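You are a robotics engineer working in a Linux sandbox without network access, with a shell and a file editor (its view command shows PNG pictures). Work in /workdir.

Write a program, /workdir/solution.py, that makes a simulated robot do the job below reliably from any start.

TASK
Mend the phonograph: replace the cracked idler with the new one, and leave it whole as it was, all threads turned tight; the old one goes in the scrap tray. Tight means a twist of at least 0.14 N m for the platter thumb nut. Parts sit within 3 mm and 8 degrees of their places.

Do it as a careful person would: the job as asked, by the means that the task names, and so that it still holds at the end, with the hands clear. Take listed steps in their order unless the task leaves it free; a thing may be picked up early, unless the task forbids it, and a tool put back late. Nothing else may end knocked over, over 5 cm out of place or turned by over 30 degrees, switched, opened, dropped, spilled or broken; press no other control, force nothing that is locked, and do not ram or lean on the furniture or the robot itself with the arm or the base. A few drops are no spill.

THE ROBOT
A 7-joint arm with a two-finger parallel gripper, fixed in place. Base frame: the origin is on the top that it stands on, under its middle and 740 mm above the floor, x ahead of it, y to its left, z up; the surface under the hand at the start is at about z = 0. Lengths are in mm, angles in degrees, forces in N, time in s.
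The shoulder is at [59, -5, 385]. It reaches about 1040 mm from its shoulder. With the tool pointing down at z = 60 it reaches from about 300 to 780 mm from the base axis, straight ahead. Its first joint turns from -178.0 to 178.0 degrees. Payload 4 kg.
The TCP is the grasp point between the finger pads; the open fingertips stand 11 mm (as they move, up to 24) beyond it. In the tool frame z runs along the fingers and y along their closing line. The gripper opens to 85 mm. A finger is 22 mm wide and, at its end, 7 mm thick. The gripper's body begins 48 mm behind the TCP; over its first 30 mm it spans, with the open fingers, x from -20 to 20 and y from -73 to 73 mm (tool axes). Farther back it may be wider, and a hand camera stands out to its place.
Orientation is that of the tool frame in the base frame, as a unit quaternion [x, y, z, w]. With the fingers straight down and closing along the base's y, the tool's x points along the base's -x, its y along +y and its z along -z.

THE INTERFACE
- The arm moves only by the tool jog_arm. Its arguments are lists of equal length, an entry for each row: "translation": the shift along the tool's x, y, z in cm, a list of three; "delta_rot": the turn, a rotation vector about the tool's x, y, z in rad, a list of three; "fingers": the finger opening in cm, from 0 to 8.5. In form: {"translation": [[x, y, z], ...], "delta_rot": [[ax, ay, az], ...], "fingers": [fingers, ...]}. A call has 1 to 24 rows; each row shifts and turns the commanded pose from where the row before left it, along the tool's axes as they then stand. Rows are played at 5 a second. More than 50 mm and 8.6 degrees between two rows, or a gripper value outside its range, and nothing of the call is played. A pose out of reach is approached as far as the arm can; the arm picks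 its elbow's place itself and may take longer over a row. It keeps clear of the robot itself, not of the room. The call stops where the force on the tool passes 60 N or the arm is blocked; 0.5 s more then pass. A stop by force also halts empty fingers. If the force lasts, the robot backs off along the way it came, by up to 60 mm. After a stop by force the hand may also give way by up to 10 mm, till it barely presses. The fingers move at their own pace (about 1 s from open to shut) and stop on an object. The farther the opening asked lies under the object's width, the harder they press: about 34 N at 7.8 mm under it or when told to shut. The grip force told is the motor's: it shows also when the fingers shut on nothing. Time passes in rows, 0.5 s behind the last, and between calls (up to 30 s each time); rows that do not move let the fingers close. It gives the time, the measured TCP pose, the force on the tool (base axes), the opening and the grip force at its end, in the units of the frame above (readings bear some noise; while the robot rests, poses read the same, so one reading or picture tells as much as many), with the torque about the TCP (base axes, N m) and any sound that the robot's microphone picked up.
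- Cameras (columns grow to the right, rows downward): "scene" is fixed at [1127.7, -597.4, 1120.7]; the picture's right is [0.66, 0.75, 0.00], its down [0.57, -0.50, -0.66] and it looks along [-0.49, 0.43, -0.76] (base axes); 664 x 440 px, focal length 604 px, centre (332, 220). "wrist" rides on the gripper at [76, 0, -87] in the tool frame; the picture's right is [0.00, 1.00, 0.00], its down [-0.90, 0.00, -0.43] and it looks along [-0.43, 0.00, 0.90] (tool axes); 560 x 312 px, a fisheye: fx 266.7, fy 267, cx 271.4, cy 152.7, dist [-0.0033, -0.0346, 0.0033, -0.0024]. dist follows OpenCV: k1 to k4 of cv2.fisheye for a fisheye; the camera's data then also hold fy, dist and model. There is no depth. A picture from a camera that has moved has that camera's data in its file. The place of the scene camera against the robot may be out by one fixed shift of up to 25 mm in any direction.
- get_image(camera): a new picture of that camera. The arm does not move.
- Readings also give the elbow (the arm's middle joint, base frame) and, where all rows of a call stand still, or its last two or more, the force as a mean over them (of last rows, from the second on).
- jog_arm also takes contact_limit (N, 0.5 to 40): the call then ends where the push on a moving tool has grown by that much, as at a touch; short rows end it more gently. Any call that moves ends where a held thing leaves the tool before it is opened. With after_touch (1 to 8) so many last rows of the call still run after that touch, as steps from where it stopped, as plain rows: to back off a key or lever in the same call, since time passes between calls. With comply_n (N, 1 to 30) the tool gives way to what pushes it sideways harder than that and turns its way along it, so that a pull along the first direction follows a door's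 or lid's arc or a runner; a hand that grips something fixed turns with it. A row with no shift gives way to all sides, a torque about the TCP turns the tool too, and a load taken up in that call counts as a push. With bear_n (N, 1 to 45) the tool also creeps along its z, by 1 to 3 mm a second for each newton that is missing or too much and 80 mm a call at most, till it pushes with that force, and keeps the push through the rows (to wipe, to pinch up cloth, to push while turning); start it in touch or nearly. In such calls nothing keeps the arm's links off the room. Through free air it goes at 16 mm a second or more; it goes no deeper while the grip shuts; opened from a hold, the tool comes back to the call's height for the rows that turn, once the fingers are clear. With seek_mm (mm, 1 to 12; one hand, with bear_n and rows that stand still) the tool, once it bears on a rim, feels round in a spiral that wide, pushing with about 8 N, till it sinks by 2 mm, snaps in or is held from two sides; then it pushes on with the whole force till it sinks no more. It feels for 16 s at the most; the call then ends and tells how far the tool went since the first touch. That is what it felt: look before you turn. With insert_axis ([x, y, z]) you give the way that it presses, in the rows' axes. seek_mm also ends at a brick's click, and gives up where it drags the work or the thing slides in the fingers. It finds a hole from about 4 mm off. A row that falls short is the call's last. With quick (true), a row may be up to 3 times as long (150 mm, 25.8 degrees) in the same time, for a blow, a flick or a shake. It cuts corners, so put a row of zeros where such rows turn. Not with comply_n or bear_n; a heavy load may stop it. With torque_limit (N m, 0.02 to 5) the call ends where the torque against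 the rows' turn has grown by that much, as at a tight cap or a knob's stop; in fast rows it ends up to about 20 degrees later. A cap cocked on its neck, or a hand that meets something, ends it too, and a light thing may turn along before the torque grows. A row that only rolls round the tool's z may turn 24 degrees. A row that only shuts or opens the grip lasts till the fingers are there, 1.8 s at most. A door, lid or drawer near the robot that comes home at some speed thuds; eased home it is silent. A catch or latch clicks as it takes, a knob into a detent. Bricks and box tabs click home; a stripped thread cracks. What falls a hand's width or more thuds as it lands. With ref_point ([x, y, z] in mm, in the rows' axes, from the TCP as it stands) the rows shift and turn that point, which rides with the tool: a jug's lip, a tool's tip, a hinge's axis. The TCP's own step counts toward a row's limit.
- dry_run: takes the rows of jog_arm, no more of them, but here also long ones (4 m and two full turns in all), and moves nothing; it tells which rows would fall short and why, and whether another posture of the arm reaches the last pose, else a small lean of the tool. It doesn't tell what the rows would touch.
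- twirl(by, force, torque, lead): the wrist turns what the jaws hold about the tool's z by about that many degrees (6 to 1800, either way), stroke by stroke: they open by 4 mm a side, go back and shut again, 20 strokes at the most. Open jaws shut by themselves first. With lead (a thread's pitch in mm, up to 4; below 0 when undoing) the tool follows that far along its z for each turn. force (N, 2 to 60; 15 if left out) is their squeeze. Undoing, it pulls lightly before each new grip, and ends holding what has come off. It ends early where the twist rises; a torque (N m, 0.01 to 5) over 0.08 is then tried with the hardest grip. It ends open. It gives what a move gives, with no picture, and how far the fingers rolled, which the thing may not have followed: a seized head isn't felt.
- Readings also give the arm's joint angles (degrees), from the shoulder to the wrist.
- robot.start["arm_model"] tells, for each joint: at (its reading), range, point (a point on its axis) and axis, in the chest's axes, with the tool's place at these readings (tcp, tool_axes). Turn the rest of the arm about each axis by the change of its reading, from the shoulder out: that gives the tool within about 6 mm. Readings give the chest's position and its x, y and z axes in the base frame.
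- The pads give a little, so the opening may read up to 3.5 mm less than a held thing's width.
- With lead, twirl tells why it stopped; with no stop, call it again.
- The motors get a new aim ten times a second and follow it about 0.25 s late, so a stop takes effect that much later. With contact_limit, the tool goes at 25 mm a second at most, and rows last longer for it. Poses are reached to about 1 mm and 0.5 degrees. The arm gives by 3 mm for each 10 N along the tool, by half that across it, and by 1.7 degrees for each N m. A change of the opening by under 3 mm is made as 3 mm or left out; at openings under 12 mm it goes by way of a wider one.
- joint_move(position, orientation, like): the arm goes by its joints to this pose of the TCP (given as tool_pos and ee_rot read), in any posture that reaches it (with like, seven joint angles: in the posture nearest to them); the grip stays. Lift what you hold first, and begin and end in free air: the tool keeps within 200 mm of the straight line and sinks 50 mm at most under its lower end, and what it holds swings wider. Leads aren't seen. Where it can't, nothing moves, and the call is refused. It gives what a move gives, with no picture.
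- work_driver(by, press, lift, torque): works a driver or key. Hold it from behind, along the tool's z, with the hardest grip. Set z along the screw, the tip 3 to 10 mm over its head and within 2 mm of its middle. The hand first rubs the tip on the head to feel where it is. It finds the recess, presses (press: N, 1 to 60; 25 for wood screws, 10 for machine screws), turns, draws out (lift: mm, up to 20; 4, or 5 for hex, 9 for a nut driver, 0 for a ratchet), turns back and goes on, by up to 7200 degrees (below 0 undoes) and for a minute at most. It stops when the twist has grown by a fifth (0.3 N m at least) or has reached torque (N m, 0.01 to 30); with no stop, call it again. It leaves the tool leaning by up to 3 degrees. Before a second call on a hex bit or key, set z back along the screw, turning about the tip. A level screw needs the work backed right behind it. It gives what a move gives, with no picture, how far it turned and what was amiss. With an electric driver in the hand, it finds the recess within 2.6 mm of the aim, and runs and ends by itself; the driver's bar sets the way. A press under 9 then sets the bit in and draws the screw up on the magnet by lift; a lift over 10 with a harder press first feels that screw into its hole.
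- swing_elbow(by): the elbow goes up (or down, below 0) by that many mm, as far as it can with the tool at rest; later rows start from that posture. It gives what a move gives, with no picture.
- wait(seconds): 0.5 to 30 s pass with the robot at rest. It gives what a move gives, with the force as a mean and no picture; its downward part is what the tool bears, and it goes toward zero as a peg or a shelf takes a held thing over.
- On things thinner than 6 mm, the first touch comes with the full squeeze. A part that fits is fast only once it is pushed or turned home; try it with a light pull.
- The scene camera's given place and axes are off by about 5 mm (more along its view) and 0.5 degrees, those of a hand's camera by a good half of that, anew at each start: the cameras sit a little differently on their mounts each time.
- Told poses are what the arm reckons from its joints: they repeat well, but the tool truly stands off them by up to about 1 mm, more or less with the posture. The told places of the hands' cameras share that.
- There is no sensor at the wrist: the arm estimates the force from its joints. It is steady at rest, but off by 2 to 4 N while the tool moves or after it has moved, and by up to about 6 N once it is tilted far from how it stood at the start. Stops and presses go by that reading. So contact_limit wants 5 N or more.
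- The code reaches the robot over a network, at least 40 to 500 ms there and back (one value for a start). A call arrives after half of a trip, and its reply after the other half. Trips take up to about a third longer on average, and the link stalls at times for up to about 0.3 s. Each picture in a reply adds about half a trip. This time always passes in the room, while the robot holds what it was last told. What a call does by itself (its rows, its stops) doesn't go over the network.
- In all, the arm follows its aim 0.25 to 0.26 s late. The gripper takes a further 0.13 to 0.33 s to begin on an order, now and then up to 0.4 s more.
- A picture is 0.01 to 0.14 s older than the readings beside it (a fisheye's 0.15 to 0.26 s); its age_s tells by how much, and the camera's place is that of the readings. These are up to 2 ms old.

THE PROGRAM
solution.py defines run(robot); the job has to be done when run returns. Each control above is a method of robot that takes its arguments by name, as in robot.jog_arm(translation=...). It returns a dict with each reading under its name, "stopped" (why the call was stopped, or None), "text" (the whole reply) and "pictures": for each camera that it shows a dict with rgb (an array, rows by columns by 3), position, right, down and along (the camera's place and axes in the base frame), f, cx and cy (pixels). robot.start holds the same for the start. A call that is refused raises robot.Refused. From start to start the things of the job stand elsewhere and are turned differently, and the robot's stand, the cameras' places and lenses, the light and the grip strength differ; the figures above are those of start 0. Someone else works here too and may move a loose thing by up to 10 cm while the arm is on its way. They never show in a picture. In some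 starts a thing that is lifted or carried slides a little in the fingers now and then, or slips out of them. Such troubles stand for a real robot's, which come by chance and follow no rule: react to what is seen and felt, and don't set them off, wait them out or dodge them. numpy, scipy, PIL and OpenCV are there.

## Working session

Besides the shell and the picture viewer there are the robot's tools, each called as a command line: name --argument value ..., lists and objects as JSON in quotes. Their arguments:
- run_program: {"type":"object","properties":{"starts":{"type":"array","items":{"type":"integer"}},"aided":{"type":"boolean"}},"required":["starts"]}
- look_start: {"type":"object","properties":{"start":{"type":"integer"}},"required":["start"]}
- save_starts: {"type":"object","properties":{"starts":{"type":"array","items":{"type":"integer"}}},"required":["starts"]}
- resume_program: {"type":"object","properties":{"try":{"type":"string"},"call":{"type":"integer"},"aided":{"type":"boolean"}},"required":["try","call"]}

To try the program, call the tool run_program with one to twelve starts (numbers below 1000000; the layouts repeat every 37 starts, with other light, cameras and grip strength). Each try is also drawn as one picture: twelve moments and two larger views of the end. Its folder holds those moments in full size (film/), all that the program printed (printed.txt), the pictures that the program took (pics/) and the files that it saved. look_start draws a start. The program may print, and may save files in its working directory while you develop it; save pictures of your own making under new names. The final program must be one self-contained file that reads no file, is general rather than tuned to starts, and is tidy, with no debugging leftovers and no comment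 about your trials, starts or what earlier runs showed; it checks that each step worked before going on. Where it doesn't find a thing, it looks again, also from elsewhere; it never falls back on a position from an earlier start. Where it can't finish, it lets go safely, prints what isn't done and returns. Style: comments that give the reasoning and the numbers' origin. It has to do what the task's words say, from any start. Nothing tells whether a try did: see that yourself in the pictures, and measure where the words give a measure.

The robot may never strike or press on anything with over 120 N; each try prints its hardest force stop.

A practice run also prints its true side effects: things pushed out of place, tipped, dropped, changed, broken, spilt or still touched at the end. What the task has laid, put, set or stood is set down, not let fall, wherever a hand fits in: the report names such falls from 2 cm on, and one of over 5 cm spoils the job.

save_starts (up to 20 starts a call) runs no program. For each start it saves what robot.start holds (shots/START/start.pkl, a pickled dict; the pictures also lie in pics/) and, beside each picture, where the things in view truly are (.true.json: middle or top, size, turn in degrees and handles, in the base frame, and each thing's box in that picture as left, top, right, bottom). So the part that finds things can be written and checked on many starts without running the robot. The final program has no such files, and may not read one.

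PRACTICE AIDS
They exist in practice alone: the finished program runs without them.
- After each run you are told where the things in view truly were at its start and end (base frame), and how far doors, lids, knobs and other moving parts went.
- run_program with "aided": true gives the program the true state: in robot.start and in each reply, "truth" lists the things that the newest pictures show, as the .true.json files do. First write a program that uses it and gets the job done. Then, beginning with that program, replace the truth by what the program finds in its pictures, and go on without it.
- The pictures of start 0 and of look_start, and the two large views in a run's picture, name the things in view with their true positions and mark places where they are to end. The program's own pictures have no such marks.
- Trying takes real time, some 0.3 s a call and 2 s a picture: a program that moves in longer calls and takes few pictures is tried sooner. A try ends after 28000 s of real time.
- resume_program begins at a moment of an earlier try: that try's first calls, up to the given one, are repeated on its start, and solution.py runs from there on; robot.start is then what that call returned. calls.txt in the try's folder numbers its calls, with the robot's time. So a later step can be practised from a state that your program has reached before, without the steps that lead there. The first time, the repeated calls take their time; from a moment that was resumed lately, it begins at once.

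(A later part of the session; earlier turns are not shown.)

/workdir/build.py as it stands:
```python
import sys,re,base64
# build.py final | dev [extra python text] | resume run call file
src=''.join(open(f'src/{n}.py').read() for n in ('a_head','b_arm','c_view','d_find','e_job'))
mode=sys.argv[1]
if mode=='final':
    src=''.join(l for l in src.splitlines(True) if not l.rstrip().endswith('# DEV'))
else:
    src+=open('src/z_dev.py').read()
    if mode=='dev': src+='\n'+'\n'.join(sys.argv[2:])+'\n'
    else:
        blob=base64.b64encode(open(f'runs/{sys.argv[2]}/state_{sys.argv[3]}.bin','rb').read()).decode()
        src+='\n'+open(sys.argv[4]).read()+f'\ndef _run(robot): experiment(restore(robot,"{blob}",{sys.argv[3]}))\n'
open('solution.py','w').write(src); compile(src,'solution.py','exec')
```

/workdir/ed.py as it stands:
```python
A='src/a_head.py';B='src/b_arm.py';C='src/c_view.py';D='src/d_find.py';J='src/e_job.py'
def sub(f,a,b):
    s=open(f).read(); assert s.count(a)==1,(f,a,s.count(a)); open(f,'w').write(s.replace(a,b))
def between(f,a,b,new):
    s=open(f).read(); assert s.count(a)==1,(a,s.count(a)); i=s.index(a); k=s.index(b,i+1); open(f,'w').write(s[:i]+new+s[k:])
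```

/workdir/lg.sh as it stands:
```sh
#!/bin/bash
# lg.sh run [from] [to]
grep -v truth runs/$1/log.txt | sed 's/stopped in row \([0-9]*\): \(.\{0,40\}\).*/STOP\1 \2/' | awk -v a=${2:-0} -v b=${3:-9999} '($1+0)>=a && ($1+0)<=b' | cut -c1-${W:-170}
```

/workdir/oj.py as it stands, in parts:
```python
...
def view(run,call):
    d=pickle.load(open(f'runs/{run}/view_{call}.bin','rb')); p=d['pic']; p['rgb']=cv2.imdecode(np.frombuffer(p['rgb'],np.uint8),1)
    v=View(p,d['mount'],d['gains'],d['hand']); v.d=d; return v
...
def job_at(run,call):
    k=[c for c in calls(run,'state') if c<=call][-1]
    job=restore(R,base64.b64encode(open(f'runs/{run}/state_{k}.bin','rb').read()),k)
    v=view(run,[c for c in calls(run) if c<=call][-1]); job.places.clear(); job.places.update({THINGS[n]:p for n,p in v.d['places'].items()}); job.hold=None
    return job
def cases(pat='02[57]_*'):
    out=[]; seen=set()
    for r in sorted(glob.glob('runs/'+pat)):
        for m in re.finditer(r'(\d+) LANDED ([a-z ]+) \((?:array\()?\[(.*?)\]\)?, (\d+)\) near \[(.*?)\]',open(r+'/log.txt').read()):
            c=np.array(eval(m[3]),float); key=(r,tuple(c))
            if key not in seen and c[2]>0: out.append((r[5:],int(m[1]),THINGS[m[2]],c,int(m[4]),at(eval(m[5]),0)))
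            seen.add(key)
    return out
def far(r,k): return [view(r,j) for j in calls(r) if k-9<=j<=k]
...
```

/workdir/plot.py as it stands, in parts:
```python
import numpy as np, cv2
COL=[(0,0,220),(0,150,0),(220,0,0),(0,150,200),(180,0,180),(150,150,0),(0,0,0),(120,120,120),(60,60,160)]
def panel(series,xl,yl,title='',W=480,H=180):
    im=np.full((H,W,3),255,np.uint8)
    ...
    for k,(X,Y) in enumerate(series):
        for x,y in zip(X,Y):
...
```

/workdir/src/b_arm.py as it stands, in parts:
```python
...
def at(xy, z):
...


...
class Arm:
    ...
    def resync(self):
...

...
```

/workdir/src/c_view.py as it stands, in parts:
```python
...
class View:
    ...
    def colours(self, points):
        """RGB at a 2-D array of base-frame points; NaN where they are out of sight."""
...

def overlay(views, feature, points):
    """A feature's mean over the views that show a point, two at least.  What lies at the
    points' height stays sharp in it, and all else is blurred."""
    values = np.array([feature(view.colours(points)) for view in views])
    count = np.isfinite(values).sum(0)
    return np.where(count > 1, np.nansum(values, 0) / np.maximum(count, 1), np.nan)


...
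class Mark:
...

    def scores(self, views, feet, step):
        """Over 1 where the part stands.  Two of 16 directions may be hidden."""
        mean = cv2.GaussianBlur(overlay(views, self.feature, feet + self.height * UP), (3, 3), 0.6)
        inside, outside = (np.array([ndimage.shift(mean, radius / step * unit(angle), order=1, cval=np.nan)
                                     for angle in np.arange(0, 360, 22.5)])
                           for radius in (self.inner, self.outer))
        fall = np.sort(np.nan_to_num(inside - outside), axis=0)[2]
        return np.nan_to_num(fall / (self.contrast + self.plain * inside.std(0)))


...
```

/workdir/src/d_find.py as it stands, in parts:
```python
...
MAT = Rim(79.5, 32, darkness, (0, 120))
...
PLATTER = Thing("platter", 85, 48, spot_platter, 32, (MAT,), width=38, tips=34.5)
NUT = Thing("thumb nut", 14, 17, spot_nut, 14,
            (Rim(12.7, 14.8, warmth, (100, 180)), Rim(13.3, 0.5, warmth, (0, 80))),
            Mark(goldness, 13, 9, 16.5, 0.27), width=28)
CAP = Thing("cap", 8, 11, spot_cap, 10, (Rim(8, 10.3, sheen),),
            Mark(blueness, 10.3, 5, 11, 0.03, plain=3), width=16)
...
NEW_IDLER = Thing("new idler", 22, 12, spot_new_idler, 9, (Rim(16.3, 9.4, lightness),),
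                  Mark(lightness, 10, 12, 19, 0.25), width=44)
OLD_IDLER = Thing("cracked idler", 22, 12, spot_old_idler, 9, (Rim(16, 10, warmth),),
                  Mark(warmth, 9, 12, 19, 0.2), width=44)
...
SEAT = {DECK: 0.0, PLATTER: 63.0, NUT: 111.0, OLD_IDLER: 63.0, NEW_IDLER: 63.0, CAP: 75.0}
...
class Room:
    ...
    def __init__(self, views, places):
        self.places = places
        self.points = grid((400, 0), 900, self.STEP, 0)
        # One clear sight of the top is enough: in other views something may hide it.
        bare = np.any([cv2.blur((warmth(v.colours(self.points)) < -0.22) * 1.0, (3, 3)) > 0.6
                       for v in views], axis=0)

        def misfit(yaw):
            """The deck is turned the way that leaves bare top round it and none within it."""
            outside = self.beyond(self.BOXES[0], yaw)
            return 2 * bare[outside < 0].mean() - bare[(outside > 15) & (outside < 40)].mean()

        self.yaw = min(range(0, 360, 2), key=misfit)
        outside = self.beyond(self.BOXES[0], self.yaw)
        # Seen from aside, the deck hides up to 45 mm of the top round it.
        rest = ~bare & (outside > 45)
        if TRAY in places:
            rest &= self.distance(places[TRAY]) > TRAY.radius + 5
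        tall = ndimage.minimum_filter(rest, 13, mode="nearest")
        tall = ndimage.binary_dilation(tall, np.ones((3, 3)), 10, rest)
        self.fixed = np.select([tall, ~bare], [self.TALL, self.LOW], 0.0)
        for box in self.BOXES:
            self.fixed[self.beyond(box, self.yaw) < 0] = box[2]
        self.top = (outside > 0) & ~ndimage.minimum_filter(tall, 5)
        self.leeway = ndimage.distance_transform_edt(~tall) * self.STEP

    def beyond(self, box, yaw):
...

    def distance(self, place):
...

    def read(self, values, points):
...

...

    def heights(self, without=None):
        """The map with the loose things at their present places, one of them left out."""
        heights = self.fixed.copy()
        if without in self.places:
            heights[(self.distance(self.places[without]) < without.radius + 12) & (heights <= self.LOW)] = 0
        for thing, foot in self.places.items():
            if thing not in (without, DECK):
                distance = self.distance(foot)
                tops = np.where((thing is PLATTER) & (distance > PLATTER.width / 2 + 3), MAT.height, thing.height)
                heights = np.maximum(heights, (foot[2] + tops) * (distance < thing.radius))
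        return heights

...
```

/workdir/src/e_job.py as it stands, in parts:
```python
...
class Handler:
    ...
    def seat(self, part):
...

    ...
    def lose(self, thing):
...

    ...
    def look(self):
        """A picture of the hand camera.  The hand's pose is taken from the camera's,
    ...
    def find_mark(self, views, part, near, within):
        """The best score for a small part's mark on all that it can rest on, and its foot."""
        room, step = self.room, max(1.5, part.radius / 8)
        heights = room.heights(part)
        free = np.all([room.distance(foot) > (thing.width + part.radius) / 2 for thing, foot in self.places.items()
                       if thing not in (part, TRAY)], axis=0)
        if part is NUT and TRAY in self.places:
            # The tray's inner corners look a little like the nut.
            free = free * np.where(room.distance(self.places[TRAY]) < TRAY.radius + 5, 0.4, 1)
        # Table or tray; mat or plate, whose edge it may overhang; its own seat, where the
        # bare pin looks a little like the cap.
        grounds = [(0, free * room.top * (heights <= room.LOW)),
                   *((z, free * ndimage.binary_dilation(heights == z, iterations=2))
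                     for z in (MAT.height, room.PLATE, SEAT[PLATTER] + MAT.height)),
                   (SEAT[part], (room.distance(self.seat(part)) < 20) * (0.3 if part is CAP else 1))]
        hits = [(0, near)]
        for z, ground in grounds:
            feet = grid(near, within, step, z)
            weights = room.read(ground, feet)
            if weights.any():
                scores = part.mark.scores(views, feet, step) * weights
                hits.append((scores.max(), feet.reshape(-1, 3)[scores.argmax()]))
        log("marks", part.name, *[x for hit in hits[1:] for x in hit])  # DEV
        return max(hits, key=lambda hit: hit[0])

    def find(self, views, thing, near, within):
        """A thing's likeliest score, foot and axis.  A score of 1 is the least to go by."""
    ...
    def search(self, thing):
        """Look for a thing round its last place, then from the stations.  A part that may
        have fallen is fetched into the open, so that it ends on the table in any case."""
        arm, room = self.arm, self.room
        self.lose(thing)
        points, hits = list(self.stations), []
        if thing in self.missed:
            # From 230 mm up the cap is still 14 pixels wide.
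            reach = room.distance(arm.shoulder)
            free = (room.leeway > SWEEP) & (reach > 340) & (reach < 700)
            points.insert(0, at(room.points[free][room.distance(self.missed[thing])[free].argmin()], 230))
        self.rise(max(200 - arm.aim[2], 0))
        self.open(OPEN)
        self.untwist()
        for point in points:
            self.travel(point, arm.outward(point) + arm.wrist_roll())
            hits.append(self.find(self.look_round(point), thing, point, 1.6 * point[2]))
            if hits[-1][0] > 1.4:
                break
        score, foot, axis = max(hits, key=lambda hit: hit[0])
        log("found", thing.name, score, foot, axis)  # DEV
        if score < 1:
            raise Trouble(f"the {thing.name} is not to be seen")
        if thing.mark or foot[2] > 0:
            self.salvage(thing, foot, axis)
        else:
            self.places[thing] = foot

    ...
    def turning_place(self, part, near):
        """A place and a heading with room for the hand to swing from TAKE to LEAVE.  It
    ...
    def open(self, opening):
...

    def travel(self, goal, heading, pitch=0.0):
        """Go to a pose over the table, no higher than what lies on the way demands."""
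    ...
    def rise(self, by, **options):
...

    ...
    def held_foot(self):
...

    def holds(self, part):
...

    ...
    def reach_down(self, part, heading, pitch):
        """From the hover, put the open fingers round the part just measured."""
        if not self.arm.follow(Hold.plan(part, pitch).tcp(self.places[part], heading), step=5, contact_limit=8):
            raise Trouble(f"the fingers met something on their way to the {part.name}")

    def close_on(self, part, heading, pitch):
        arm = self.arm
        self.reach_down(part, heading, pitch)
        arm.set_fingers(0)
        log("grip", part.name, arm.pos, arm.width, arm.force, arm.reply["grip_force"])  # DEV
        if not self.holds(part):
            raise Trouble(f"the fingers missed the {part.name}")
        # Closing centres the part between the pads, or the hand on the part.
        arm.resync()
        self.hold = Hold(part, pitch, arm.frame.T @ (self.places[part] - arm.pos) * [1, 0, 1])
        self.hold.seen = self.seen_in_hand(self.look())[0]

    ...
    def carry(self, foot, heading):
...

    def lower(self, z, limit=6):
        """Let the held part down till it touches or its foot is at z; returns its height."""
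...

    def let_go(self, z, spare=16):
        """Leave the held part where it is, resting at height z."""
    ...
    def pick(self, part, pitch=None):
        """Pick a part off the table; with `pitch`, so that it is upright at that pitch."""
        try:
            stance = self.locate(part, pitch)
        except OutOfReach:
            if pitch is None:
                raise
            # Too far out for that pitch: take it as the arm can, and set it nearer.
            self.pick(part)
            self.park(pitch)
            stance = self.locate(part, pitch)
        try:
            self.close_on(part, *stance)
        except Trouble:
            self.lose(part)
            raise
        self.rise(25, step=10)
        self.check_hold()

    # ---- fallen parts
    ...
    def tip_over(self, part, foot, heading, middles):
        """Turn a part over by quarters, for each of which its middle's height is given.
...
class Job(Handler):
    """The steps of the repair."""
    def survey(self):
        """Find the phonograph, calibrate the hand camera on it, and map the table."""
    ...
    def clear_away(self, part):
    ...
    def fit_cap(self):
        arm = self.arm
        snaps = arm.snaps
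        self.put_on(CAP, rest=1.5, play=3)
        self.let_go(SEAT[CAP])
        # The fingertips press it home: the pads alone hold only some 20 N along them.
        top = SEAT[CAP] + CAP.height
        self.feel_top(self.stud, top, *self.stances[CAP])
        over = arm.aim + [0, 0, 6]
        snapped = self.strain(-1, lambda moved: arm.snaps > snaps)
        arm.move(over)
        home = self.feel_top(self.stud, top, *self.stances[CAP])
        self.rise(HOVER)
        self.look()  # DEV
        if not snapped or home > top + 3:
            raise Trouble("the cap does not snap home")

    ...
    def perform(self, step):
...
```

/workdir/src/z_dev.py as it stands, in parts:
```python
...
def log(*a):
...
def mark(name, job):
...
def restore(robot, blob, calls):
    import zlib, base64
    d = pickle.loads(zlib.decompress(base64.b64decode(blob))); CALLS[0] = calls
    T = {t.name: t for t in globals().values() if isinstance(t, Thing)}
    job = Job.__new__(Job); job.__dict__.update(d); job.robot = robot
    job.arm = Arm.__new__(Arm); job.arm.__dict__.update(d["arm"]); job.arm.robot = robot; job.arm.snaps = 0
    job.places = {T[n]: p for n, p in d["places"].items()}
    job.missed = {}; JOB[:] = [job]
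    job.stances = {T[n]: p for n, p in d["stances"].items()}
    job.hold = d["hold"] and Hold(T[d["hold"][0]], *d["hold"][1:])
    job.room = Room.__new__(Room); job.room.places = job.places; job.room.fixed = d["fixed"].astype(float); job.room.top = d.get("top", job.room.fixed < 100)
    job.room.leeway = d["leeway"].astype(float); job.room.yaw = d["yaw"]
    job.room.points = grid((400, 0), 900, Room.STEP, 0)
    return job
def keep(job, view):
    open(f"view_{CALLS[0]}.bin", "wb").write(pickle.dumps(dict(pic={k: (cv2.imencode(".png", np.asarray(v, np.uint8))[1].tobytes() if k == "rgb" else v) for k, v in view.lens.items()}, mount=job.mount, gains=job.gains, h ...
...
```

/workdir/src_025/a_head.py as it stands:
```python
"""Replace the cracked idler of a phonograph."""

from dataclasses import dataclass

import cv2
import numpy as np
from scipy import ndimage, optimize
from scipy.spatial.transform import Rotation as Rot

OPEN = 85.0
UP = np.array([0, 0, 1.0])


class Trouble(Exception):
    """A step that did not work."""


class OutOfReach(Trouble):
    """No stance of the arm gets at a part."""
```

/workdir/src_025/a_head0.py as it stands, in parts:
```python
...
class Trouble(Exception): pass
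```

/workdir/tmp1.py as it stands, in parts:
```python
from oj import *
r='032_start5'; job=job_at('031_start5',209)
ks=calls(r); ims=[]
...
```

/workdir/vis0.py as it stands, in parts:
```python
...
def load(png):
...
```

View /workdir/v/t.png

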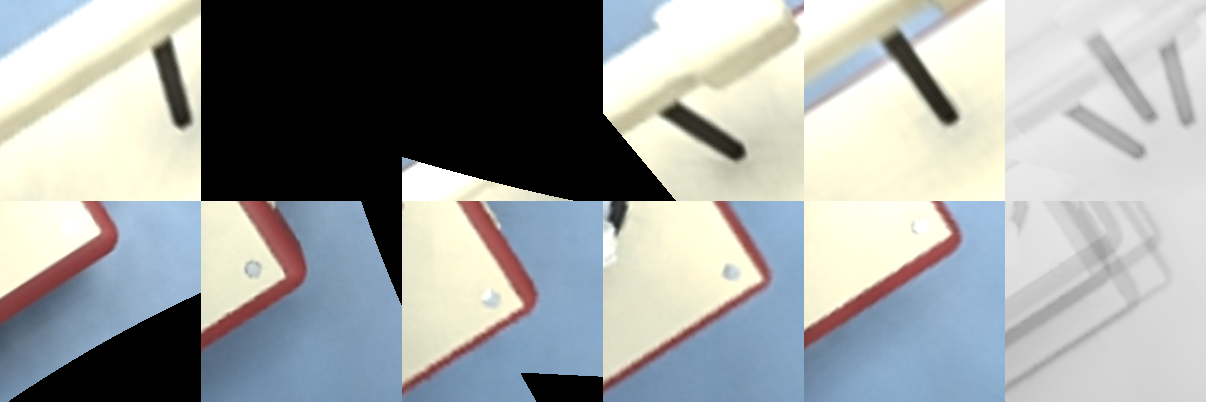

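```bash
cd /workdir; cat > tmp2.py <<'EOF'
from ed import *
sub(C,"def overlay(views, feature, points):","def overlay(views, feature, points, hides=lambda eye, points: False):")
sub(C,"    values = np.array([feature(view.colours(points)) for view in views])\n","    values = np.array([np.where(hides(view.position, points), np.nan, feature(view.colours(points)))\n                       for view in views])\n")
sub(C,"def scores(self, views, feet, step):","def scores(self, views, feet, step, hides):")
sub(C,"feet + self.height * UP), (3, 3), 0.6)","feet + self.height * UP, hides), (3, 3), 0.6)")
sub(D,"    def heights(self, without=None):",'''    def hides(self, eye, points):
        """Whether the deck's case or its tonearm stands in a line of sight."""
        return np.any([(points[..., 2] < z) & (self.read(self.deck, points + (eye - points) * share) >= z)
                       for z in (self.PLATE - 1, 105, 120)
                       for share in [(z - points[..., 2:]) / (eye[2] - points[..., 2:])]], axis=0)

    def heights(self, without=None):''')
sub(D,"""        self.fixed = np.select([tall, ~bare], [self.TALL, self.LOW], 0.0)
        for box in self.BOXES:
            self.fixed[self.beyond(box, self.yaw) < 0] = box[2]
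""","""        self.deck = np.max([box[2] * (self.beyond(box, self.yaw) < 0) for box in self.BOXES], axis=0)
        self.fixed = np.select([self.deck > 0, tall, ~bare], [self.deck, self.TALL, self.LOW], 0.0)
""")
sub('src/z_dev.py',"    return job\n","    job.room.deck = np.where((job.room.fixed > 30) & (job.room.fixed < 200), job.room.fixed, 0)\n    return job\n")
between(J,"        # Table or tray; mat or plate, whose edge","        for z, ground in grounds:",'''        # Table or tray; mat or plate, whose edge it may overhang; round its own seat, where
        # the bare pin looks a little like the cap.
        off_pin = room.distance(self.seat(part))
        grounds = [(0, free * room.top * (heights <= room.LOW)),
                   *((z, free * ndimage.binary_dilation(heights == z, iterations=2))
                     for z in (MAT.height, room.PLATE, SEAT[PLATTER] + MAT.height)),
                   (SEAT[part], (off_pin < 24) * np.where((part is CAP) & (off_pin < 8), 0.3, 1))]
        # Back on its stud, the cap does not show against the new idler's bright face.
        hits = [(1.01 * (part is CAP), self.seat(part))]
''')
sub(J,"part.mark.scores(views, feet, step) * weights","part.mark.scores(views, feet, step, room.hides) * weights")
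sub(J,"""        if not snapped or home > top + 3:
            raise""","""        if not snapped or abs(home - top) > 3:
            self.lose(CAP)
            raise""")
sub(J,"""        try:
            self.close_on(part, *stance)
        except Trouble:
            self.lose(part)
            raise
        self.rise(25, step=10)
""","""        self.close_on(part, *stance)
        self.rise(25, step=10)
""")
sub(J,"""step=5, contact_limit=8):
            raise Trouble""","""step=5, contact_limit=8):
            self.lose(part)
            raise Trouble""")
sub(J,"""        if not self.holds(part):
            raise Trouble(f"the fingers missed the {part.name}")""","""        if not self.holds(part):
            self.lose(part)
            raise Trouble(f"the fingers missed the {part.name}")""")
EOF
python tmp2.py; cat > ff4.py <<'EOF'
import oj
from oj import *
import time
cs=cases()+[('032_start5',221,CAP,np.array([395,-22,82.]),105,None)]
for r,k,part,c,t,near in cs:
    if part.name not in sys.argv[1:]: continue
    job=job_at(r,k) if r[:3]!='032' else job_at('031_start5',209); job.places.pop(part,None); vs=far(r,k)
    if job.stud is None and part not in (NUT,PLATTER): job.stud=job.places[OLD_IDLER][:2]
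    s,f,a=job.find(vs,part,at(vs[0].hand[0],230),368)
    if f is None: print(r[9:],k,part.name[:3],int(c[2]),t,'NONE'); continue
    e=f+a*part.height/2-c
    print(r[9:],k,part.name[:3],'%d %d'%(c[2],t),'%.1f'%s,'!!'+str(np.round(e).astype(int)) if np.abs(e).max()>4 else '',flush=True)
EOF
(python ff4.py cap > /tmp/a.txt & python ff4.py "thumb nut" "new idler" "cracked idler" > /tmp/b.txt; wait); cat /tmp/a.txt /tmp/b.txt | paste - - - - -
```

```text
20 180 cap 6 0 1.0 	36 150 cap 82 0 5.9 	7 153 cap 6 180 7.9 	1 203 cap 64 0 2.0 	1 242 cap 64 0 2.5 
1 282 cap 6 180 5.8 	10 229 cap 64 0 4.0 	10 261 cap 64 0 4.1 	10 301 cap 6 180 5.9 	13 205 cap 64 0 6.5 
13 245 cap 64 0 7.3 	13 284 cap 6 180 6.7 	17 209 cap 64 0 4.0 	20 204 cap 64 0 3.4 	20 245 cap 64 0 1.3 
20 284 cap 6 0 4.4 	21 196 cap 64 0 4.7 	21 236 cap 64 0 4.9 	21 275 cap 6 180 5.3 	24 202 cap 64 0 4.2 
24 236 cap 64 0 1.5 	24 274 cap 6 0 3.9 	26 202 cap 64 0 4.5 	26 242 cap 64 0 3.7 	26 280 cap 6 0 8.1 
28 204 cap 64 0 3.2 	28 243 cap 64 0 2.9 	28 283 cap 6 180 3.1 	30 200 cap 64 0 3.6 	30 239 cap 64 0 5.6 
30 271 cap 6 0 6.2 	33 197 cap 64 0 2.0 	33 237 cap 64 0 3.7 	33 270 cap 6 0 4.9 	5 221 cap 82 105 1.9 
14 114 thu 9 0 3.4 	15 114 thu 9 0 5.3 	16 164 cra 69 0 2.0 	16 190 cra 65 173 1.5 	18 241 cra 10 180 1.5 
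2 164 cra 64 0 2.2 	2 189 cra 6 180 2.1 	20 114 thu 104 0 2.5 	20 209 cra 15 27 1.6 	20 232 cra 17 32 1.7 
20 282 cra 10 0 1.6 	20 307 new 20 126 1.0 !![  2  -2 -14]	22 246 cra 21 52 1.0 	28 115 thu 103 1 2.0 	28 138 thu 103 1 2.1 
28 163 thu 9 0 4.9 !![ 1 -5  0]	36 205 new 6 0 4.3 	9 215 cra 6 0 2.0 !![1 5 0]	9 240 cra 6 0 2.4 	9 268 cra 10 0 1.3 
9 296 new 6 180 2.9 	1 124 thu 66 165 3.2 	1 324 new 64 0 3.2 	1 365 new 22 90 NONE	10 124 thu 103 0 3.2 
10 344 new 64 0 2.9 	10 384 new 50 37 1.3 	13 124 thu 67 180 5.7 	13 326 new 64 0 3.2 	13 367 new 6 180 4.4 
17 131 thu 67 180 2.6 	17 257 new 64 0 2.8 	20 124 thu 67 180 2.9 	20 326 new 64 0 2.7 	21 124 thu 9 0 5.8 
21 317 new 64 0 3.1 	24 124 thu 67 180 3.5 	24 310 new 64 0 2.8 	26 124 thu 67 180 3.0 	26 321 new 64 0 3.2 
28 124 thu 102 1 1.6 	28 325 new 64 0 2.6 	28 365 new 6 180 3.5 	3 123 thu 102 1 4.7 !![ 5 -3  2]	3 202 new 64 0 3.3 
3 241 new 6 180 2.8 	30 123 thu 67 0 2.4 	30 314 new 71 27 2.3 	33 124 thu 67 180 4.3 	33 307 new 64 0 3.2 
33 346 new 38 0 3.6 				
```

```bash
cd /workdir; cat > tmp2.py <<'EOF'
from ed import *
sub(J,"""        # Back on its stud, the cap does not show against the new idler's bright face.
        hits = [(1.01 * (part is CAP), self.seat(part))]
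""","""        hits = [(0, near)]
""")
sub(J,"""        if score < 1:
            raise Trouble(f"the {thing.name} is not to be seen")
""","""        if score < 1 and thing is CAP:
            # Back on its stud, it does not show against the new idler's bright face.
            foot = self.seat(CAP)
        elif score < 1:
            raise Trouble(f"the {thing.name} is not to be seen")
""")
EOF
python tmp2.py; cat exp_fall.py | head -50; for s in 1 13 28; do ls runs/027_start$s | grep state | tr '\n' ' '; echo; grep -E "LANDED|DROP" runs/027_start$s/log.txt | cut -c1-100; done
```

```text
# dev only: sets or drops small parts on the deck and elsewhere, to collect pictures of them
SEEN = []
_keep = keep
def keep(job, view): SEEN.append(TRUTH[0]); _keep(job, view)
def truth_of(part):
    t = [x for T in SEEN[-5:] for x in T or [] if x["name"].endswith(part.name) and "centre" in x]
    return (np.array(t[0]["centre"], float), t[0]["tilt"]) if t else (None, None)
def drop_at(job, part, xy, above):
    arm, room = job.arm, job.room
    z = room.read(room.highest(room.heights(part), part.radius + 5), at(xy, 0)) + above
    job.carry(at(xy, z), job.stance(part, at(xy, z), job.hold.pitch)[0])
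    way = unit(RNG.uniform(0, 360))
    arm.fingers = part.width + 8
    arm.follow(arm.aim + at(way * 14, 0), step=RNG.uniform(4, 14), rest=3)
    job.hold = None; job.places.pop(part, None)
    job.rise(max(200 - arm.aim[2], 0)); job.open(OPEN)
    point = job.station(at(xy, 0), 230)
    job.travel(point, arm.outward(point) + arm.wrist_roll()); job.look_round(point)
    c, t = truth_of(part); log("LANDED", part.name, (c, t), "near", xy)
    if c is None: return False
    if 290 < np.linalg.norm((c - arm.shoulder)[:2]) < 700 and room.read(room.leeway, c) > 60:
        job.look_round(at(c, max(c[2] + 95, room.read(room.highest(room.heights(), 140), c) + 25)), (-120, 0, 120)); log("CLOSE", part.name)
    if 25 < t < 155 and part.radius < 20: return False
    job.salvage(part, c - UP * part.height / 2, UP)
    return True
def on_plate(job, part, least):
    while True:
        p = np.array([RNG.uniform(-90, 95), RNG.uniform(-88, 88)])
        if np.linalg.norm(p) > least and np.linalg.norm(p - [-38, -38]) > 45: return job.spindle + p[0] * unit(job.room.yaw) + p[1] * unit(job.room.yaw + 90)
def tries(job, part, spots):
    for f, above in spots:
        try:
            job.pick(part)
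            if not drop_at(job, part, f(), above): break
        except Trouble as e:
            log("TROUBLE", e); break
    job.arm.resync(); job.hold = None; job.open(min(job.arm.width + 16, OPEN)); job.rise(max(200 - job.arm.aim[2], 0))
def _run(robot):
    global RNG
    job = Job(robot); JOB[:] = [job]; job.survey(); mark("surveyed", job)
    RNG = np.random.default_rng(int(abs(job.spindle[0]) * 1000))
    job.perform(lambda: job.clear_away(NUT))
    tries(job, NUT, [(lambda: job.spindle + RNG.uniform(70, 100) * unit(job.room.yaw + RNG.choice([-140, 140, 50, -50])), 20)])
    for step in (lambda: job.clear_away(PLATTER), job.find_stud, lambda: job.clear_away(CAP)): job.perform(step)
    mark("bare", job)
    tries(job, CAP, [(lambda: on_plate(job, CAP, 25), 12), (lambda: on_plate(job, CAP, 25), 35), (lambda: job.parking(CAP, job.held_foot(), [0])[:2], 80)])
    tries(job, NEW_IDLER, [(lambda: on_plate(job, NEW_IDLER, 30), 20), (lambda: job.places[PLATTER][:2] + 88 * unit(job.arm.outward(job.places[PLATTER]) + RNG.choice([-90, 90])), 14)])
state_181.bin state_35.bin 
124 LANDED thumb nut (array([550.,  67.,  66.]), 165) near [518.02, 104.19]
203 LANDED cap (array([540., 101.,  64.]), 0) near [535.44, 105.99]
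242 LANDED cap (array([518., 265.,  64.]), 0) near [514.82, 267.81]
282 LANDED cap (array([531., 366.,   6.]), 180) near [555.0, 410.0]
324 LANDED new idler (array([460., 241.,  64.]), 0) near [461.64, 236.26]
365 LANDED new idler (array([ 367., -165.,   22.]), 90) near [368.59, -146.55]
state_183.bin state_35.bin 
124 LANDED thumb nut (array([360.,  74.,  67.]), 180) near [391.0, 44.48]
205 LANDED cap (array([517.,  33.,  64.]), 0) near [517.69, 28.4]
245 LANDED cap (array([375.,  11.,  64.]), 0) near [376.27, 4.86]
284 LANDED cap (array([ 692., -123.,    6.]), 180) near [695.0, -85.0]
326 LANDED new idler (array([407.,  20.,  64.]), 0) near [403.23, 18.45]
367 LANDED new idler (array([ 213., -296.,    6.]), 180) near [231.42, -270.7]
state_182.bin state_35.bin 
124 LANDED thumb nut (array([462., -38., 102.]), 1) near [452.82, -41.39]
204 LANDED cap (array([547.,  78.,  64.]), 0) near [539.54, 80.17]
243 LANDED cap (array([414.,  77.,  64.]), 0) near [411.67, 80.88]
283 LANDED cap (array([660., 103.,   6.]), 180) near [680.0, 115.0]
325 LANDED new idler (array([386.,  72.,  64.]), 0) near [386.82, 67.2]
365 LANDED new idler (array([371., 209.,   6.]), 180) near [330.78, 228.81]
```

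```bash
cd /workdir; cat > exp_turn.py <<'EOF'
# dev only: turns parts over on purpose, then lets the search set them right
def state(job, part, label):
    if job.arm.aim[2] < 110: job.rise(110 - job.arm.aim[2])
    job.look(); t = [x for x in TRUTH[0] or [] if x["name"].endswith(part.name) and "centre" in x]
    log("STATE", label, part.name, t and (t[0]["centre"], t[0]["tilt"]))
def upset(job, part, quarters):
    job.pick(part)
    foot, heading = job.turning_place(part, job.held_foot())
    job.carry(foot + 25 * UP, heading); job.lower(-5); job.let_go(0); foot = job.places[part]
    job.tip_over(part, foot, heading, [part.height / 2, part.radius][:quarters])
    job.travel(at(foot, 110), heading); state(job, part, f"after {quarters}")
    mark("upset", job)
    job.search(part); state(job, part, "set right")
def _run(robot):
    job = Job(robot); JOB[:] = [job]; job.survey(); mark("surveyed", job)
    def test(part, q):
        try: upset(job, part, q)
        except Trouble as e:
            log("TROUBLE", e); mark("trouble", job); job.look(); job.arm.resync(); job.hold = None; job.open(OPEN); job.rise(max(200 - job.arm.aim[2], 0))
    test(NEW_IDLER, 2)
    job.perform(lambda: job.clear_away(NUT)); test(NUT, 2); test(NUT, 1)
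    for step in (lambda: job.clear_away(PLATTER), job.find_stud, lambda: job.clear_away(CAP)): job.perform(step)
    test(CAP, 2); test(CAP, 1)
EOF
python build.py dev "$(cat exp_turn.py)"
```

```text
(no output)
```

run_program --starts '[13,28,33]' --aided true

```text
start 13: the program ran to its end; ended at 165 s after 80 calls; force stops 0; side effects: none; picture: runs/033_start13/film.png
truly, at the start (base frame, mm): phonograph deck middle [485.0, -20.0, 61.0], turned -3.0 degrees; new idler middle [690.0, -208.0, 6.0], turned -45.0 degrees; phonograph platter middle [455.0, -18.0, 87.0], turned -3.0 degrees; platter thumb nut middle [455.0, -18.0, 120.0], turned -3.0 degrees; scrap tray top [833.0, -14.0, 4.0], turned 27.0 degrees
truly, at the end (base frame, mm): phonograph deck middle [485.0, -20.0, 61.0], turned -3.0 degrees; new idler middle [672.0, -135.0, 6.0], turned -76.0 degrees; phonograph platter middle [455.0, -18.0, 87.0], turned -3.0 degrees; platter thumb nut middle [455.0, -18.0, 120.0], turned -3.0 degrees; scrap tray top [833.0, -14.0, 4.0], turned 27.0 degrees; scrap tray middle [833.0, -14.0, 11.0], turned 27.0 degrees; phonograph leaflet middle [606.0, 252.0, 133.0], turned 0.0 degrees
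EXC ~~~~~~^^^^^^
  File "solution.py", line 733, in seat
    return at(self.spindle if part in (DECK, PLATTER, NUT) else self.stud, SEAT[part])
  File "solution.py", line 37, in at
    return np.array([xy[0], xy[1], z], float)
                     ~~^^^
TypeError: 'NoneType' object is not subscriptable

start 28: the program ran to its end; ended at 192 s after 83 calls; force stops 0; side effects: none; picture: runs/033_start28/film.png
truly, at the start (base frame, mm): phonograph deck middle [461.0, 25.0, 61.0], turned -24.0 degrees; new idler middle [725.0, -132.0, 6.0], turned 14.0 degrees; phonograph platter middle [434.0, 37.0, 87.0], turned -24.0 degrees; platter thumb nut middle [434.0, 37.0, 120.0], turned -24.0 degrees; scrap tray top [767.0, -13.0, 4.0], turned -9.0 degrees
truly, at the end (base frame, mm): phonograph deck middle [461.0, 25.0, 61.0], turned -24.0 degrees; new idler middle [322.0, 296.0, 6.0], turned -12.0 degrees; phonograph platter middle [434.0, 37.0, 87.0], turned -24.0 degrees; platter thumb nut middle [434.0, 37.0, 120.0], turned -24.0 degrees; scrap tray top [767.0, -13.0, 4.0], turned -9.0 degrees; phonograph leaflet middle [639.0, 348.0, 133.0], turned 3.0 degrees
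EXC ~~~~~~^^^^^^
  File "solution.py", line 733, in seat
    return at(self.spindle if part in (DECK, PLATTER, NUT) else self.stud, SEAT[part])
  File "solution.py", line 37, in at
    return np.array([xy[0], xy[1], z], float)
                     ~~^^^
TypeError: 'NoneType' object is not subscriptable

start 33: the program ran to its end; ended at 166 s after 81 calls; force stops 0; side effects: none; picture: runs/033_start33/film.png
truly, at the start (base frame, mm): phonograph deck middle [434.0, -128.0, 61.0], turned -4.0 degrees; new idler middle [826.0, -277.0, 6.0], turned 162.0 degrees; phonograph platter middle [404.0, -126.0, 87.0], turned -4.0 degrees; platter thumb nut middle [404.0, -126.0, 120.0], turned -4.0 degrees; scrap tray top [741.0, -109.0, 4.0], turned -89.0 degrees; phonograph leaflet middle [589.0, 164.0, 133.0], turned 5.0 degrees
truly, at the end (base frame, mm): phonograph deck middle [434.0, -128.0, 61.0], turned -4.0 degrees; new idler middle [650.0, -240.0, 6.0], turned -121.0 degrees; phonograph platter middle [404.0, -126.0, 87.0], turned -4.0 degrees; platter thumb nut middle [404.0, -126.0, 120.0], turned -4.0 degrees; scrap tray top [741.0, -109.0, 4.0], turned -89.0 degrees; scrap tray middle [741.0, -109.0, 11.0], turned -89.0 degrees; phonograph leaflet middle [589.0, 164.0, 133.0], turned 5.0 degrees
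EXC ~~~~~~^^^^^^
  File "solution.py", line 733, in seat
    return at(self.spindle if part in (DECK, PLATTER, NUT) else self.stud, SEAT[part])
  File "solution.py", line 37, in at
    return np.array([xy[0], xy[1], z], float)
                     ~~^^^
TypeError: 'NoneType' object is not subscriptable
```

```bash
cd /workdir; for s in 13 28 33; do W=130 ./lg.sh 033_start$s 36 80 | grep -E "STATE|tip|probe|height|turning|TROUB"; done; python - <<'EOF'
from ed import *
sub('exp_turn.py',"    test(NEW_IDLER, 2)\n","")
sub('exp_turn.py',"test(CAP, 2); test(CAP, 1)","test(CAP, 2); test(CAP, 1); test(NEW_IDLER, 2)")
EOF
python build.py dev "$(cat exp_turn.py)"
```

```text
 42 turning place [670.0, -135.0, 0.0] 90.0 1450.0
 50 tip over [-0.26, 0.42, -0.07] 43.7 [-47.1, 99.3, -58.8, 31.8, 11.6, 80.6, 112.8]
 54 tipped [-0.16, 0.19, 11.05] 43.7 [0.8, 77.0, -10.4, 51.5, 46.5, 71.6, 50.3]
 59 tip over [0.04, -0.08, -0.37] 43.7 [-47.4, 98.9, -58.1, 32.9, 11.1, 79.5, 112.7]
 62 tipped [0.29, 0.21, 0.65] 43.7 [-0.2, 77.4, -9.3, 52.6, 46.4, 69.4, 50.1]
 67 STATE after 2 new idler ([672.0, -135.0, 6.0], 180)
 43 turning place [325.0, 295.0, 0.0] 90.0 296.89
 53 tip over [0.34, 0.1, 0.23] 44.0 [-20.2, 96.4, -61.5, 91.9, 32.7, 53.1, 101.1]
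 57 tipped [0.08, 0.01, 9.15] 44.0 [69.9, 60.5, -6.0, 105.6, 54.5, 46.3, 14.5]
 62 tip over [-0.06, 0.3, 0.03] 43.5 [-20.4, 96.7, -62.0, 92.2, 33.9, 53.1, 100.0]
 65 tipped [-0.22, -0.09, 0.15] 43.5 [67.7, 61.7, -6.8, 106.6, 58.8, 45.8, 12.0]
 70 STATE after 2 new idler ([322.0, 296.0, 6.0], 180)
 42 turning place [650.0, -240.0, 0.0] -90.0 1980.74
 51 tip over [-0.54, -0.22, -1.07] 43.9 [8.6, 94.8, 38.9, 29.0, 9.8, 83.0, -118.0]
 55 tipped [-0.42, 0.17, 8.95] 43.9 [-42.7, 78.6, -10.3, 47.6, -24.9, 67.5, -60.0]
 60 tip over [-0.74, -0.22, -0.27] 43.2 [8.8, 94.9, 40.7, 29.0, 7.6, 83.0, -117.2]
 63 tipped [-0.55, 0.25, -1.05] 43.2 [-41.0, 78.8, -8.7, 49.0, -27.5, 65.8, -59.3]
 68 STATE after 2 new idler ([650.0, -240.0, 6.0], 180)
```

run_program --starts '[13,28,33]' --aided true

```text
start 13: the program ran to its end; ended at 806 s after 392 calls; force stops 2, the hardest at 74 N; side effects: none; picture: runs/034_start13/film.png
truly, at the start (base frame, mm): phonograph deck middle [485.0, -20.0, 61.0], turned -3.0 degrees; new idler middle [690.0, -208.0, 6.0], turned -45.0 degrees; phonograph platter middle [455.0, -18.0, 87.0], turned -3.0 degrees; platter thumb nut middle [455.0, -18.0, 120.0], turned -3.0 degrees; scrap tray top [833.0, -14.0, 4.0], turned 27.0 degrees
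truly, at the end (base frame, mm): phonograph deck middle [518.0, -17.0, 61.0], turned 7.0 degrees; new idler middle [690.0, -208.0, 6.0], turned -45.0 degrees; phonograph platter middle [246.0, -217.0, 24.0], turned -102.0 degrees; idler cap middle [564.0, -175.0, 6.0], turned -52.0 degrees; platter thumb nut middle [686.0, -91.0, 9.0], turned 26.0 degrees; cracked idler middle [461.0, -71.0, 69.0], turned 7.0 degrees; scrap tray top [833.0, -14.0, 4.0], turned 27.0 degrees; scrap tray middle [833.0, -14.0, 11.0], turned 27.0 degrees; phonograph leaflet middle [606.0, 252.0, 133.0], turned 0.0 degrees

start 28: the program ran to its end; ended at 1157 s after 520 calls; force stops 1, the hardest at 65 N; side effects: none; picture: runs/034_start28/film.png
truly, at the start (base frame, mm): phonograph deck middle [461.0, 25.0, 61.0], turned -24.0 degrees; new idler middle [725.0, -132.0, 6.0], turned 14.0 degrees; phonograph platter middle [434.0, 37.0, 87.0], turned -24.0 degrees; platter thumb nut middle [434.0, 37.0, 120.0], turned -24.0 degrees; scrap tray top [767.0, -13.0, 4.0], turned -9.0 degrees
truly, at the end (base frame, mm): phonograph deck middle [461.0, 25.0, 61.0], turned -24.0 degrees; new idler middle [355.0, 245.0, 6.0], turned 64.0 degrees; phonograph platter middle [160.0, 326.0, 24.0], turned 87.0 degrees; idler cap middle [393.0, 215.0, 6.0], turned -120.0 degrees; platter thumb nut middle [320.0, 298.0, 9.0], turned 38.0 degrees; cracked idler middle [384.0, 8.0, 69.0], turned -24.0 degrees; scrap tray top [767.0, -13.0, 4.0], turned -9.0 degrees; phonograph leaflet middle [637.0, 349.0, 133.0], turned 3.0 degrees

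start 33: the program ran to its end; ended at 940 s after 479 calls; force stops 0; side effects: none; picture: runs/034_start33/film.png
truly, at the start (base frame, mm): phonograph deck middle [434.0, -128.0, 61.0], turned -4.0 degrees; new idler middle [826.0, -277.0, 6.0], turned 162.0 degrees; phonograph platter middle [404.0, -126.0, 87.0], turned -4.0 degrees; platter thumb nut middle [404.0, -126.0, 120.0], turned -4.0 degrees; scrap tray top [741.0, -109.0, 4.0], turned -89.0 degrees; phonograph leaflet middle [589.0, 164.0, 133.0], turned 5.0 degrees
truly, at the end (base frame, mm): phonograph deck middle [434.0, -128.0, 61.0], turned -4.0 degrees; new idler middle [630.0, -73.0, 6.0], turned -109.0 degrees; phonograph platter middle [190.0, -255.0, 24.0], turned -17.0 degrees; idler cap middle [639.0, -14.0, 6.0], turned -39.0 degrees; platter thumb nut middle [650.0, -243.0, 9.0], turned -169.0 degrees; cracked idler middle [367.0, -170.0, 69.0], turned -4.0 degrees; scrap tray top [741.0, -109.0, 4.0], turned -89.0 degrees; scrap tray middle [741.0, -109.0, 11.0], turned -89.0 degrees; phonograph leaflet middle [560.0, 254.0, 133.0], turned 0.0 degrees
```

```bash
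cd /workdir; for s in 13 28 33; do echo "--- $s"; W=120 ./lg.sh 034_start$s 90 | grep -E "STATE|probe|height|hole|turning|TROUB|STOPPED|found|HEARD" | sed 's/\.0\b//g'; done
```

```text
--- 13
108 turning place [690, -90, 0] 90 1405.75
132 STATE after 2 thumb nut ([689, -90, 9], 180)
145 found thumb nut 6.11 [689.5, -90.5, 0] [0, 0, 1]
152 turning place [690, -90, 0] 90 1405.75
166 probe 6.29 [689.5, -90.5, 0] 27.3
168 hole 1.29
197 probe 5.98 [690.75, -92.75, 0] 27.3
199 hole 0.03
201 STATE set right thumb nut ([689, -92, 9], 0)
208 turning place [690, -90, 0] 90 1405.75
225 STATE after 1 thumb nut ([691, -89, 14], 90)
238 found thumb nut 3.16 [693, -90.5, 0] [0, 0, 1]
245 turning place [690, -90, 0] 90 1405.75
259 probe 4.13 [687.75, -88.75, 0] 16.8
282 probe 6.23 [687.25, -89.25, 0] 27.3
284 hole 1.07
313 probe 5.91 [686.75, -91.5, 0] 27.3
315 hole 0.04
317 STATE set right thumb nut ([686, -91, 9], 0)
350 HEARD jog_arm heard: pop
362 turning place [565, -175, 0] -120 1983.77
368 STOPPED jog_arm STOP2 the force on the tool passed its limit a
368 TROUBLE a move fell short: STOP2 the force on the tool passed its limit a
378 turning place [565, -175, 0] -120 1983.77
384 STOPPED jog_arm STOP2 the force on the tool passed its limit a
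384 TROUBLE a move fell short: STOP2 the force on the tool passed its limit a
389 TROUBLE a move fell short: out of reach
--- 28
108 turning place [320, 300, 0] 90 287.69
133 STATE after 2 thumb nut ([320, 302, 9], 180)
146 found thumb nut 5.36 [319.5, 301.25, 0] [0, 0, 1]
153 turning place [320, 300, 0] 90 287.69
167 probe 5.39 [319.5, 301.25, 0] 27.5
169 hole 1.61
198 probe 4.17 [319, 299, 0] 27.2
200 hole 0.01
202 STATE set right thumb nut ([320, 300, 9], 0)
209 turning place [320, 300, 0] 90 287.69
226 STATE after 1 thumb nut ([319, 300, 14], 90)
239 found thumb nut 3.11 [319.5, 299.5, 0] [0, 0, 1]
246 turning place [320, 300, 0] 90 287.69
260 probe 4.17 [317.75, 297.75, 0] 16.8
283 probe 5.63 [319, 299, 0] 27.5
285 hole 1.8
314 probe 4.61 [320.25, 298.5, 0] 27.2
316 hole 0.02
318 STATE set right thumb nut ([320, 298, 9], 0)
348 HEARD jog_arm heard: pop
362 turning place [385, 230, 0] -60 1083.22
379 TROUBLE the cap slipped out of the fingers
393 turning place [385, 230, 0] -60 1083.22
410 STATE after 1 cap ([388, 230, 8], 90)
434 found cap 4.31 [388.3, 231.1, 0] [0, 0, 1]
442 turning place [385, 230, 0] -60 1083.22
457 probe 1.61 [382, 228.5, 0] 11.2
481 probe 5.34 [373, 221, 0] 16
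483 hole 1.54
496 TROUBLE the cap slipped out of the fingers
509 turning place [355, 245, 0] 60 1061.64
517 STOPPED jog_arm STOP1 the force on the tool passed its limit a
517 TROUBLE a move fell short: STOP1 the force on the tool passed its limit a
--- 33
108 turning place [650, -245, 0] -90 2008.45
132 STATE after 2 thumb nut ([650, -245, 9], 180)
156 found thumb nut 1.49 [645.35, -244, 0] [0, 0, 1]
163 turning place [650, -245, 0] -90 2008.45
177 probe 4.44 [649.5, -249, 0] 27.2
179 hole 1.32
208 probe 3.79 [650.75, -251.25, 0] 27.2
210 hole -0.02
212 STATE set right thumb nut ([648, -251, 9], 0)
219 turning place [650, -245, 0] -90 2008.45
235 STATE after 1 thumb nut ([651, -245, 14], 90)
248 found thumb nut 2.76 [649.5, -243.75, 0] [0, 0, 1]
255 turning place [650, -245, 0] -90 2008.45
269 probe 4.5 [651.25, -243.75, 0] 16.7
292 probe 4.91 [650.75, -242.5, 0] 27.2
294 hole 1.11
323 probe 3.51 [652, -244.75, 0] 27.2
325 hole -0
327 STATE set right thumb nut ([650, -243, 9], 0)
355 HEARD jog_arm heard: pop
369 turning place [635, -40, 0] -90 2027.44
374 STOPPED jog_arm STOP7 the arm was blocked (hand on something o
374 TROUBLE a move fell short: STOP7 the arm was blocked (hand on something o
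384 turning place [635, -40, 0] -90 2027.44
400 STATE after 1 cap ([634, -60, 6], 180)
413 found cap 3.29 [634.5, -60, 0] [0, 0, 1]
420 turning place [635, -40, 0] -90 2027.44
434 probe 3.71 [635, -38.5, 0] 15.6
436 hole 1
448 TROUBLE the cap slipped out of the fingers
458 turning place [630, -40, 0] -90 2031.88
476 TROUBLE the new idler slipped out of the fingers
```

View /workdir/runs/034_start13/film.png

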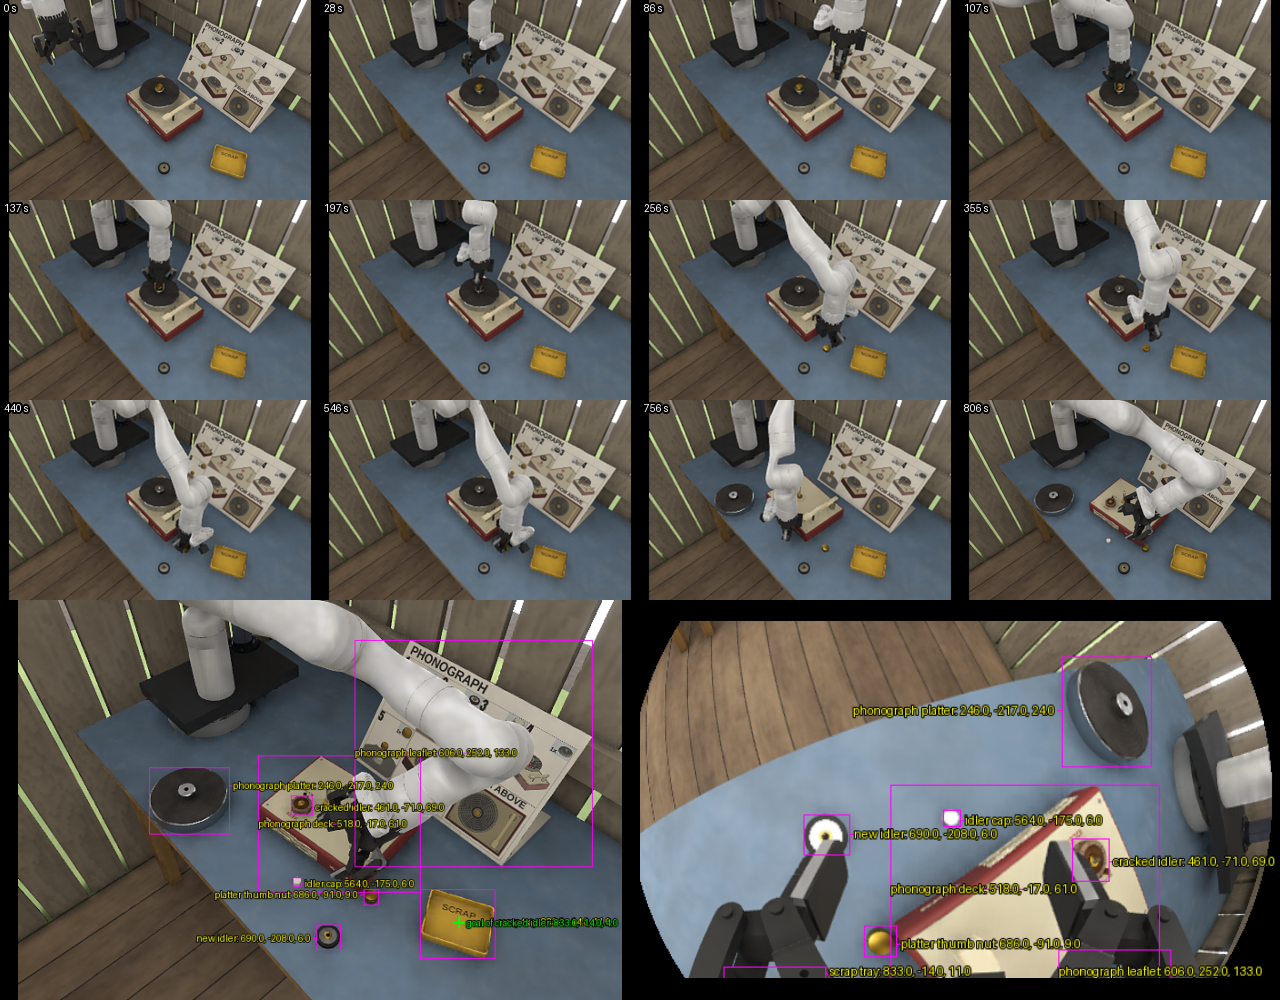

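```bash
cd /workdir; for s in 28 33; do echo "--- $s"; W=140 ./lg.sh 034_start$s 360 | grep -E "tip|TROUB|STATE" | sed 's/\.0\b//g'; done; python - <<'EOF'
import pickle,numpy as np
s=pickle.load(open('shots/0/start.pkl','rb')); m=s['arm_model']; print(m['range']); print(np.round(m['point'])); print(m['tcp'])
EOF
python - <<'EOF'
from oj import *
ims=[]
for s in (37,38,39,40,42,45,46,47):
    im=cv2.imread(f'runs/029_start{s}/room.png'); ims.append(im)
mont(ims,4,'v/t.png')
EOF
```

```text
--- 28
371 tip over [0.7, -0.08, -0.31] 16 [107.1, 82.1, 39.6, 117.6, 38, 14.5, -154.1]
374 tipped [-0.48, 0.5, 0.2] 16 [-9.1, 77.4, -47.3, 86.7, 28.2, 58.2, -64.2]
379 tip over [-0.4, -0.28, -0.41] 0 [108.1, 82.8, 41, 117.7, 31.1, 13.4, -147.5]
379 TROUBLE the cap slipped out of the fingers
401 tip over [-0.2, -0.19, -0.51] 16 [107.8, 82.8, 40.5, 117.7, 35.5, 13.6, -152]
404 tipped [-0.99, 0.29, -0.2] 16 [-8.6, 77.1, -46.3, 86.4, 26.9, 58, -63.2]
410 STATE after 1 cap ([388, 230, 8], 90)
463 tip over [0.62, -0.02, -0.11] 16 [102.7, 78.9, 33.2, 117.9, 57.6, 19.8, -172.3]
467 tipped [-0.39, -0.19, 4.3] 16 [-11.2, 78.6, -51.1, 88.2, 32.3, 58.7, -67.7]
487 tip over [0.22, 0.18, -0.21] 16 [106.3, 80.7, 35.6, 119.3, 51.7, 16.7, -168.9]
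491 tipped [0.44, 1.35, 16.2] 16 [-13.2, 78.5, -53.6, 89.7, 33.9, 60.4, -69.5]
496 tip over [-0.88, -0.02, -0.31] 0 [92.8, 74.3, 18.3, 119.2, -103.7, -34.2, -9.3]
496 TROUBLE the cap slipped out of the fingers
517 TROUBLE a move fell short: STOP1 the force on the tool passed its limit a
--- 33
374 TROUBLE a move fell short: STOP7 the arm was blocked (hand on something o
392 tip over [0.92, -2.08, 2.19] 16 [17.3, 84, -8.3, 52.4, 56.9, 82.8, -143.1]
395 tipped [-0.51, 0.13, -0.9] 16 [-44.9, 85.5, -56.2, 64.7, 29.6, 58, -86.3]
400 STATE after 1 cap ([634, -60, 6], 180)
440 tip over [4.55, -2.54, 5.69] 15.6 [11.9, 85.6, -22.9, 51.6, 70.1, 89.8, -146.6]
443 tipped [-0.58, 0.46, -1.1] 15.6 [-47.3, 90.8, -67.6, 64.6, 43.2, 62.6, -93.9]
448 tip over [2.55, -2.24, 3.49] 0 [12, 86, -22.7, 51.6, 70.1, 89.9, -146.6]
448 TROUBLE the cap slipped out of the fingers
467 tip over [2.22, -0.83, 3.63] 43.5 [14, 84.5, -16.6, 53.9, 64.8, 86.4, -146.9]
471 tipped [-0.17, 0.3, 19.45] 43.5 [-47.6, 86.1, -62.6, 67.8, 36.6, 59.4, -91.9]
476 tip over [3.12, -2.13, 4.43] 0 [14.3, 84.2, -15.5, 53.9, 63.7, 85.7, -146.3]
476 TROUBLE the new idler slipped out of the fingers
[[-175.0, 175.0], [-126.0, 126.0], [-175.0, 175.0], [2.0, 145.0], [-175.0, 175.0], [-117.0, 117.0], [-175.0, 175.0]]
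[[  60.    0. -128.]
 [  58.   -5.    0.]
 [ 150.  -38.  187.]
 [ 248.  -60.  372.]
 [ 397. -199.  328.]
 [ 470. -272.  306.]
 [ 471. -271.  139.]]
[470.7, -271.4, -3.3]
```

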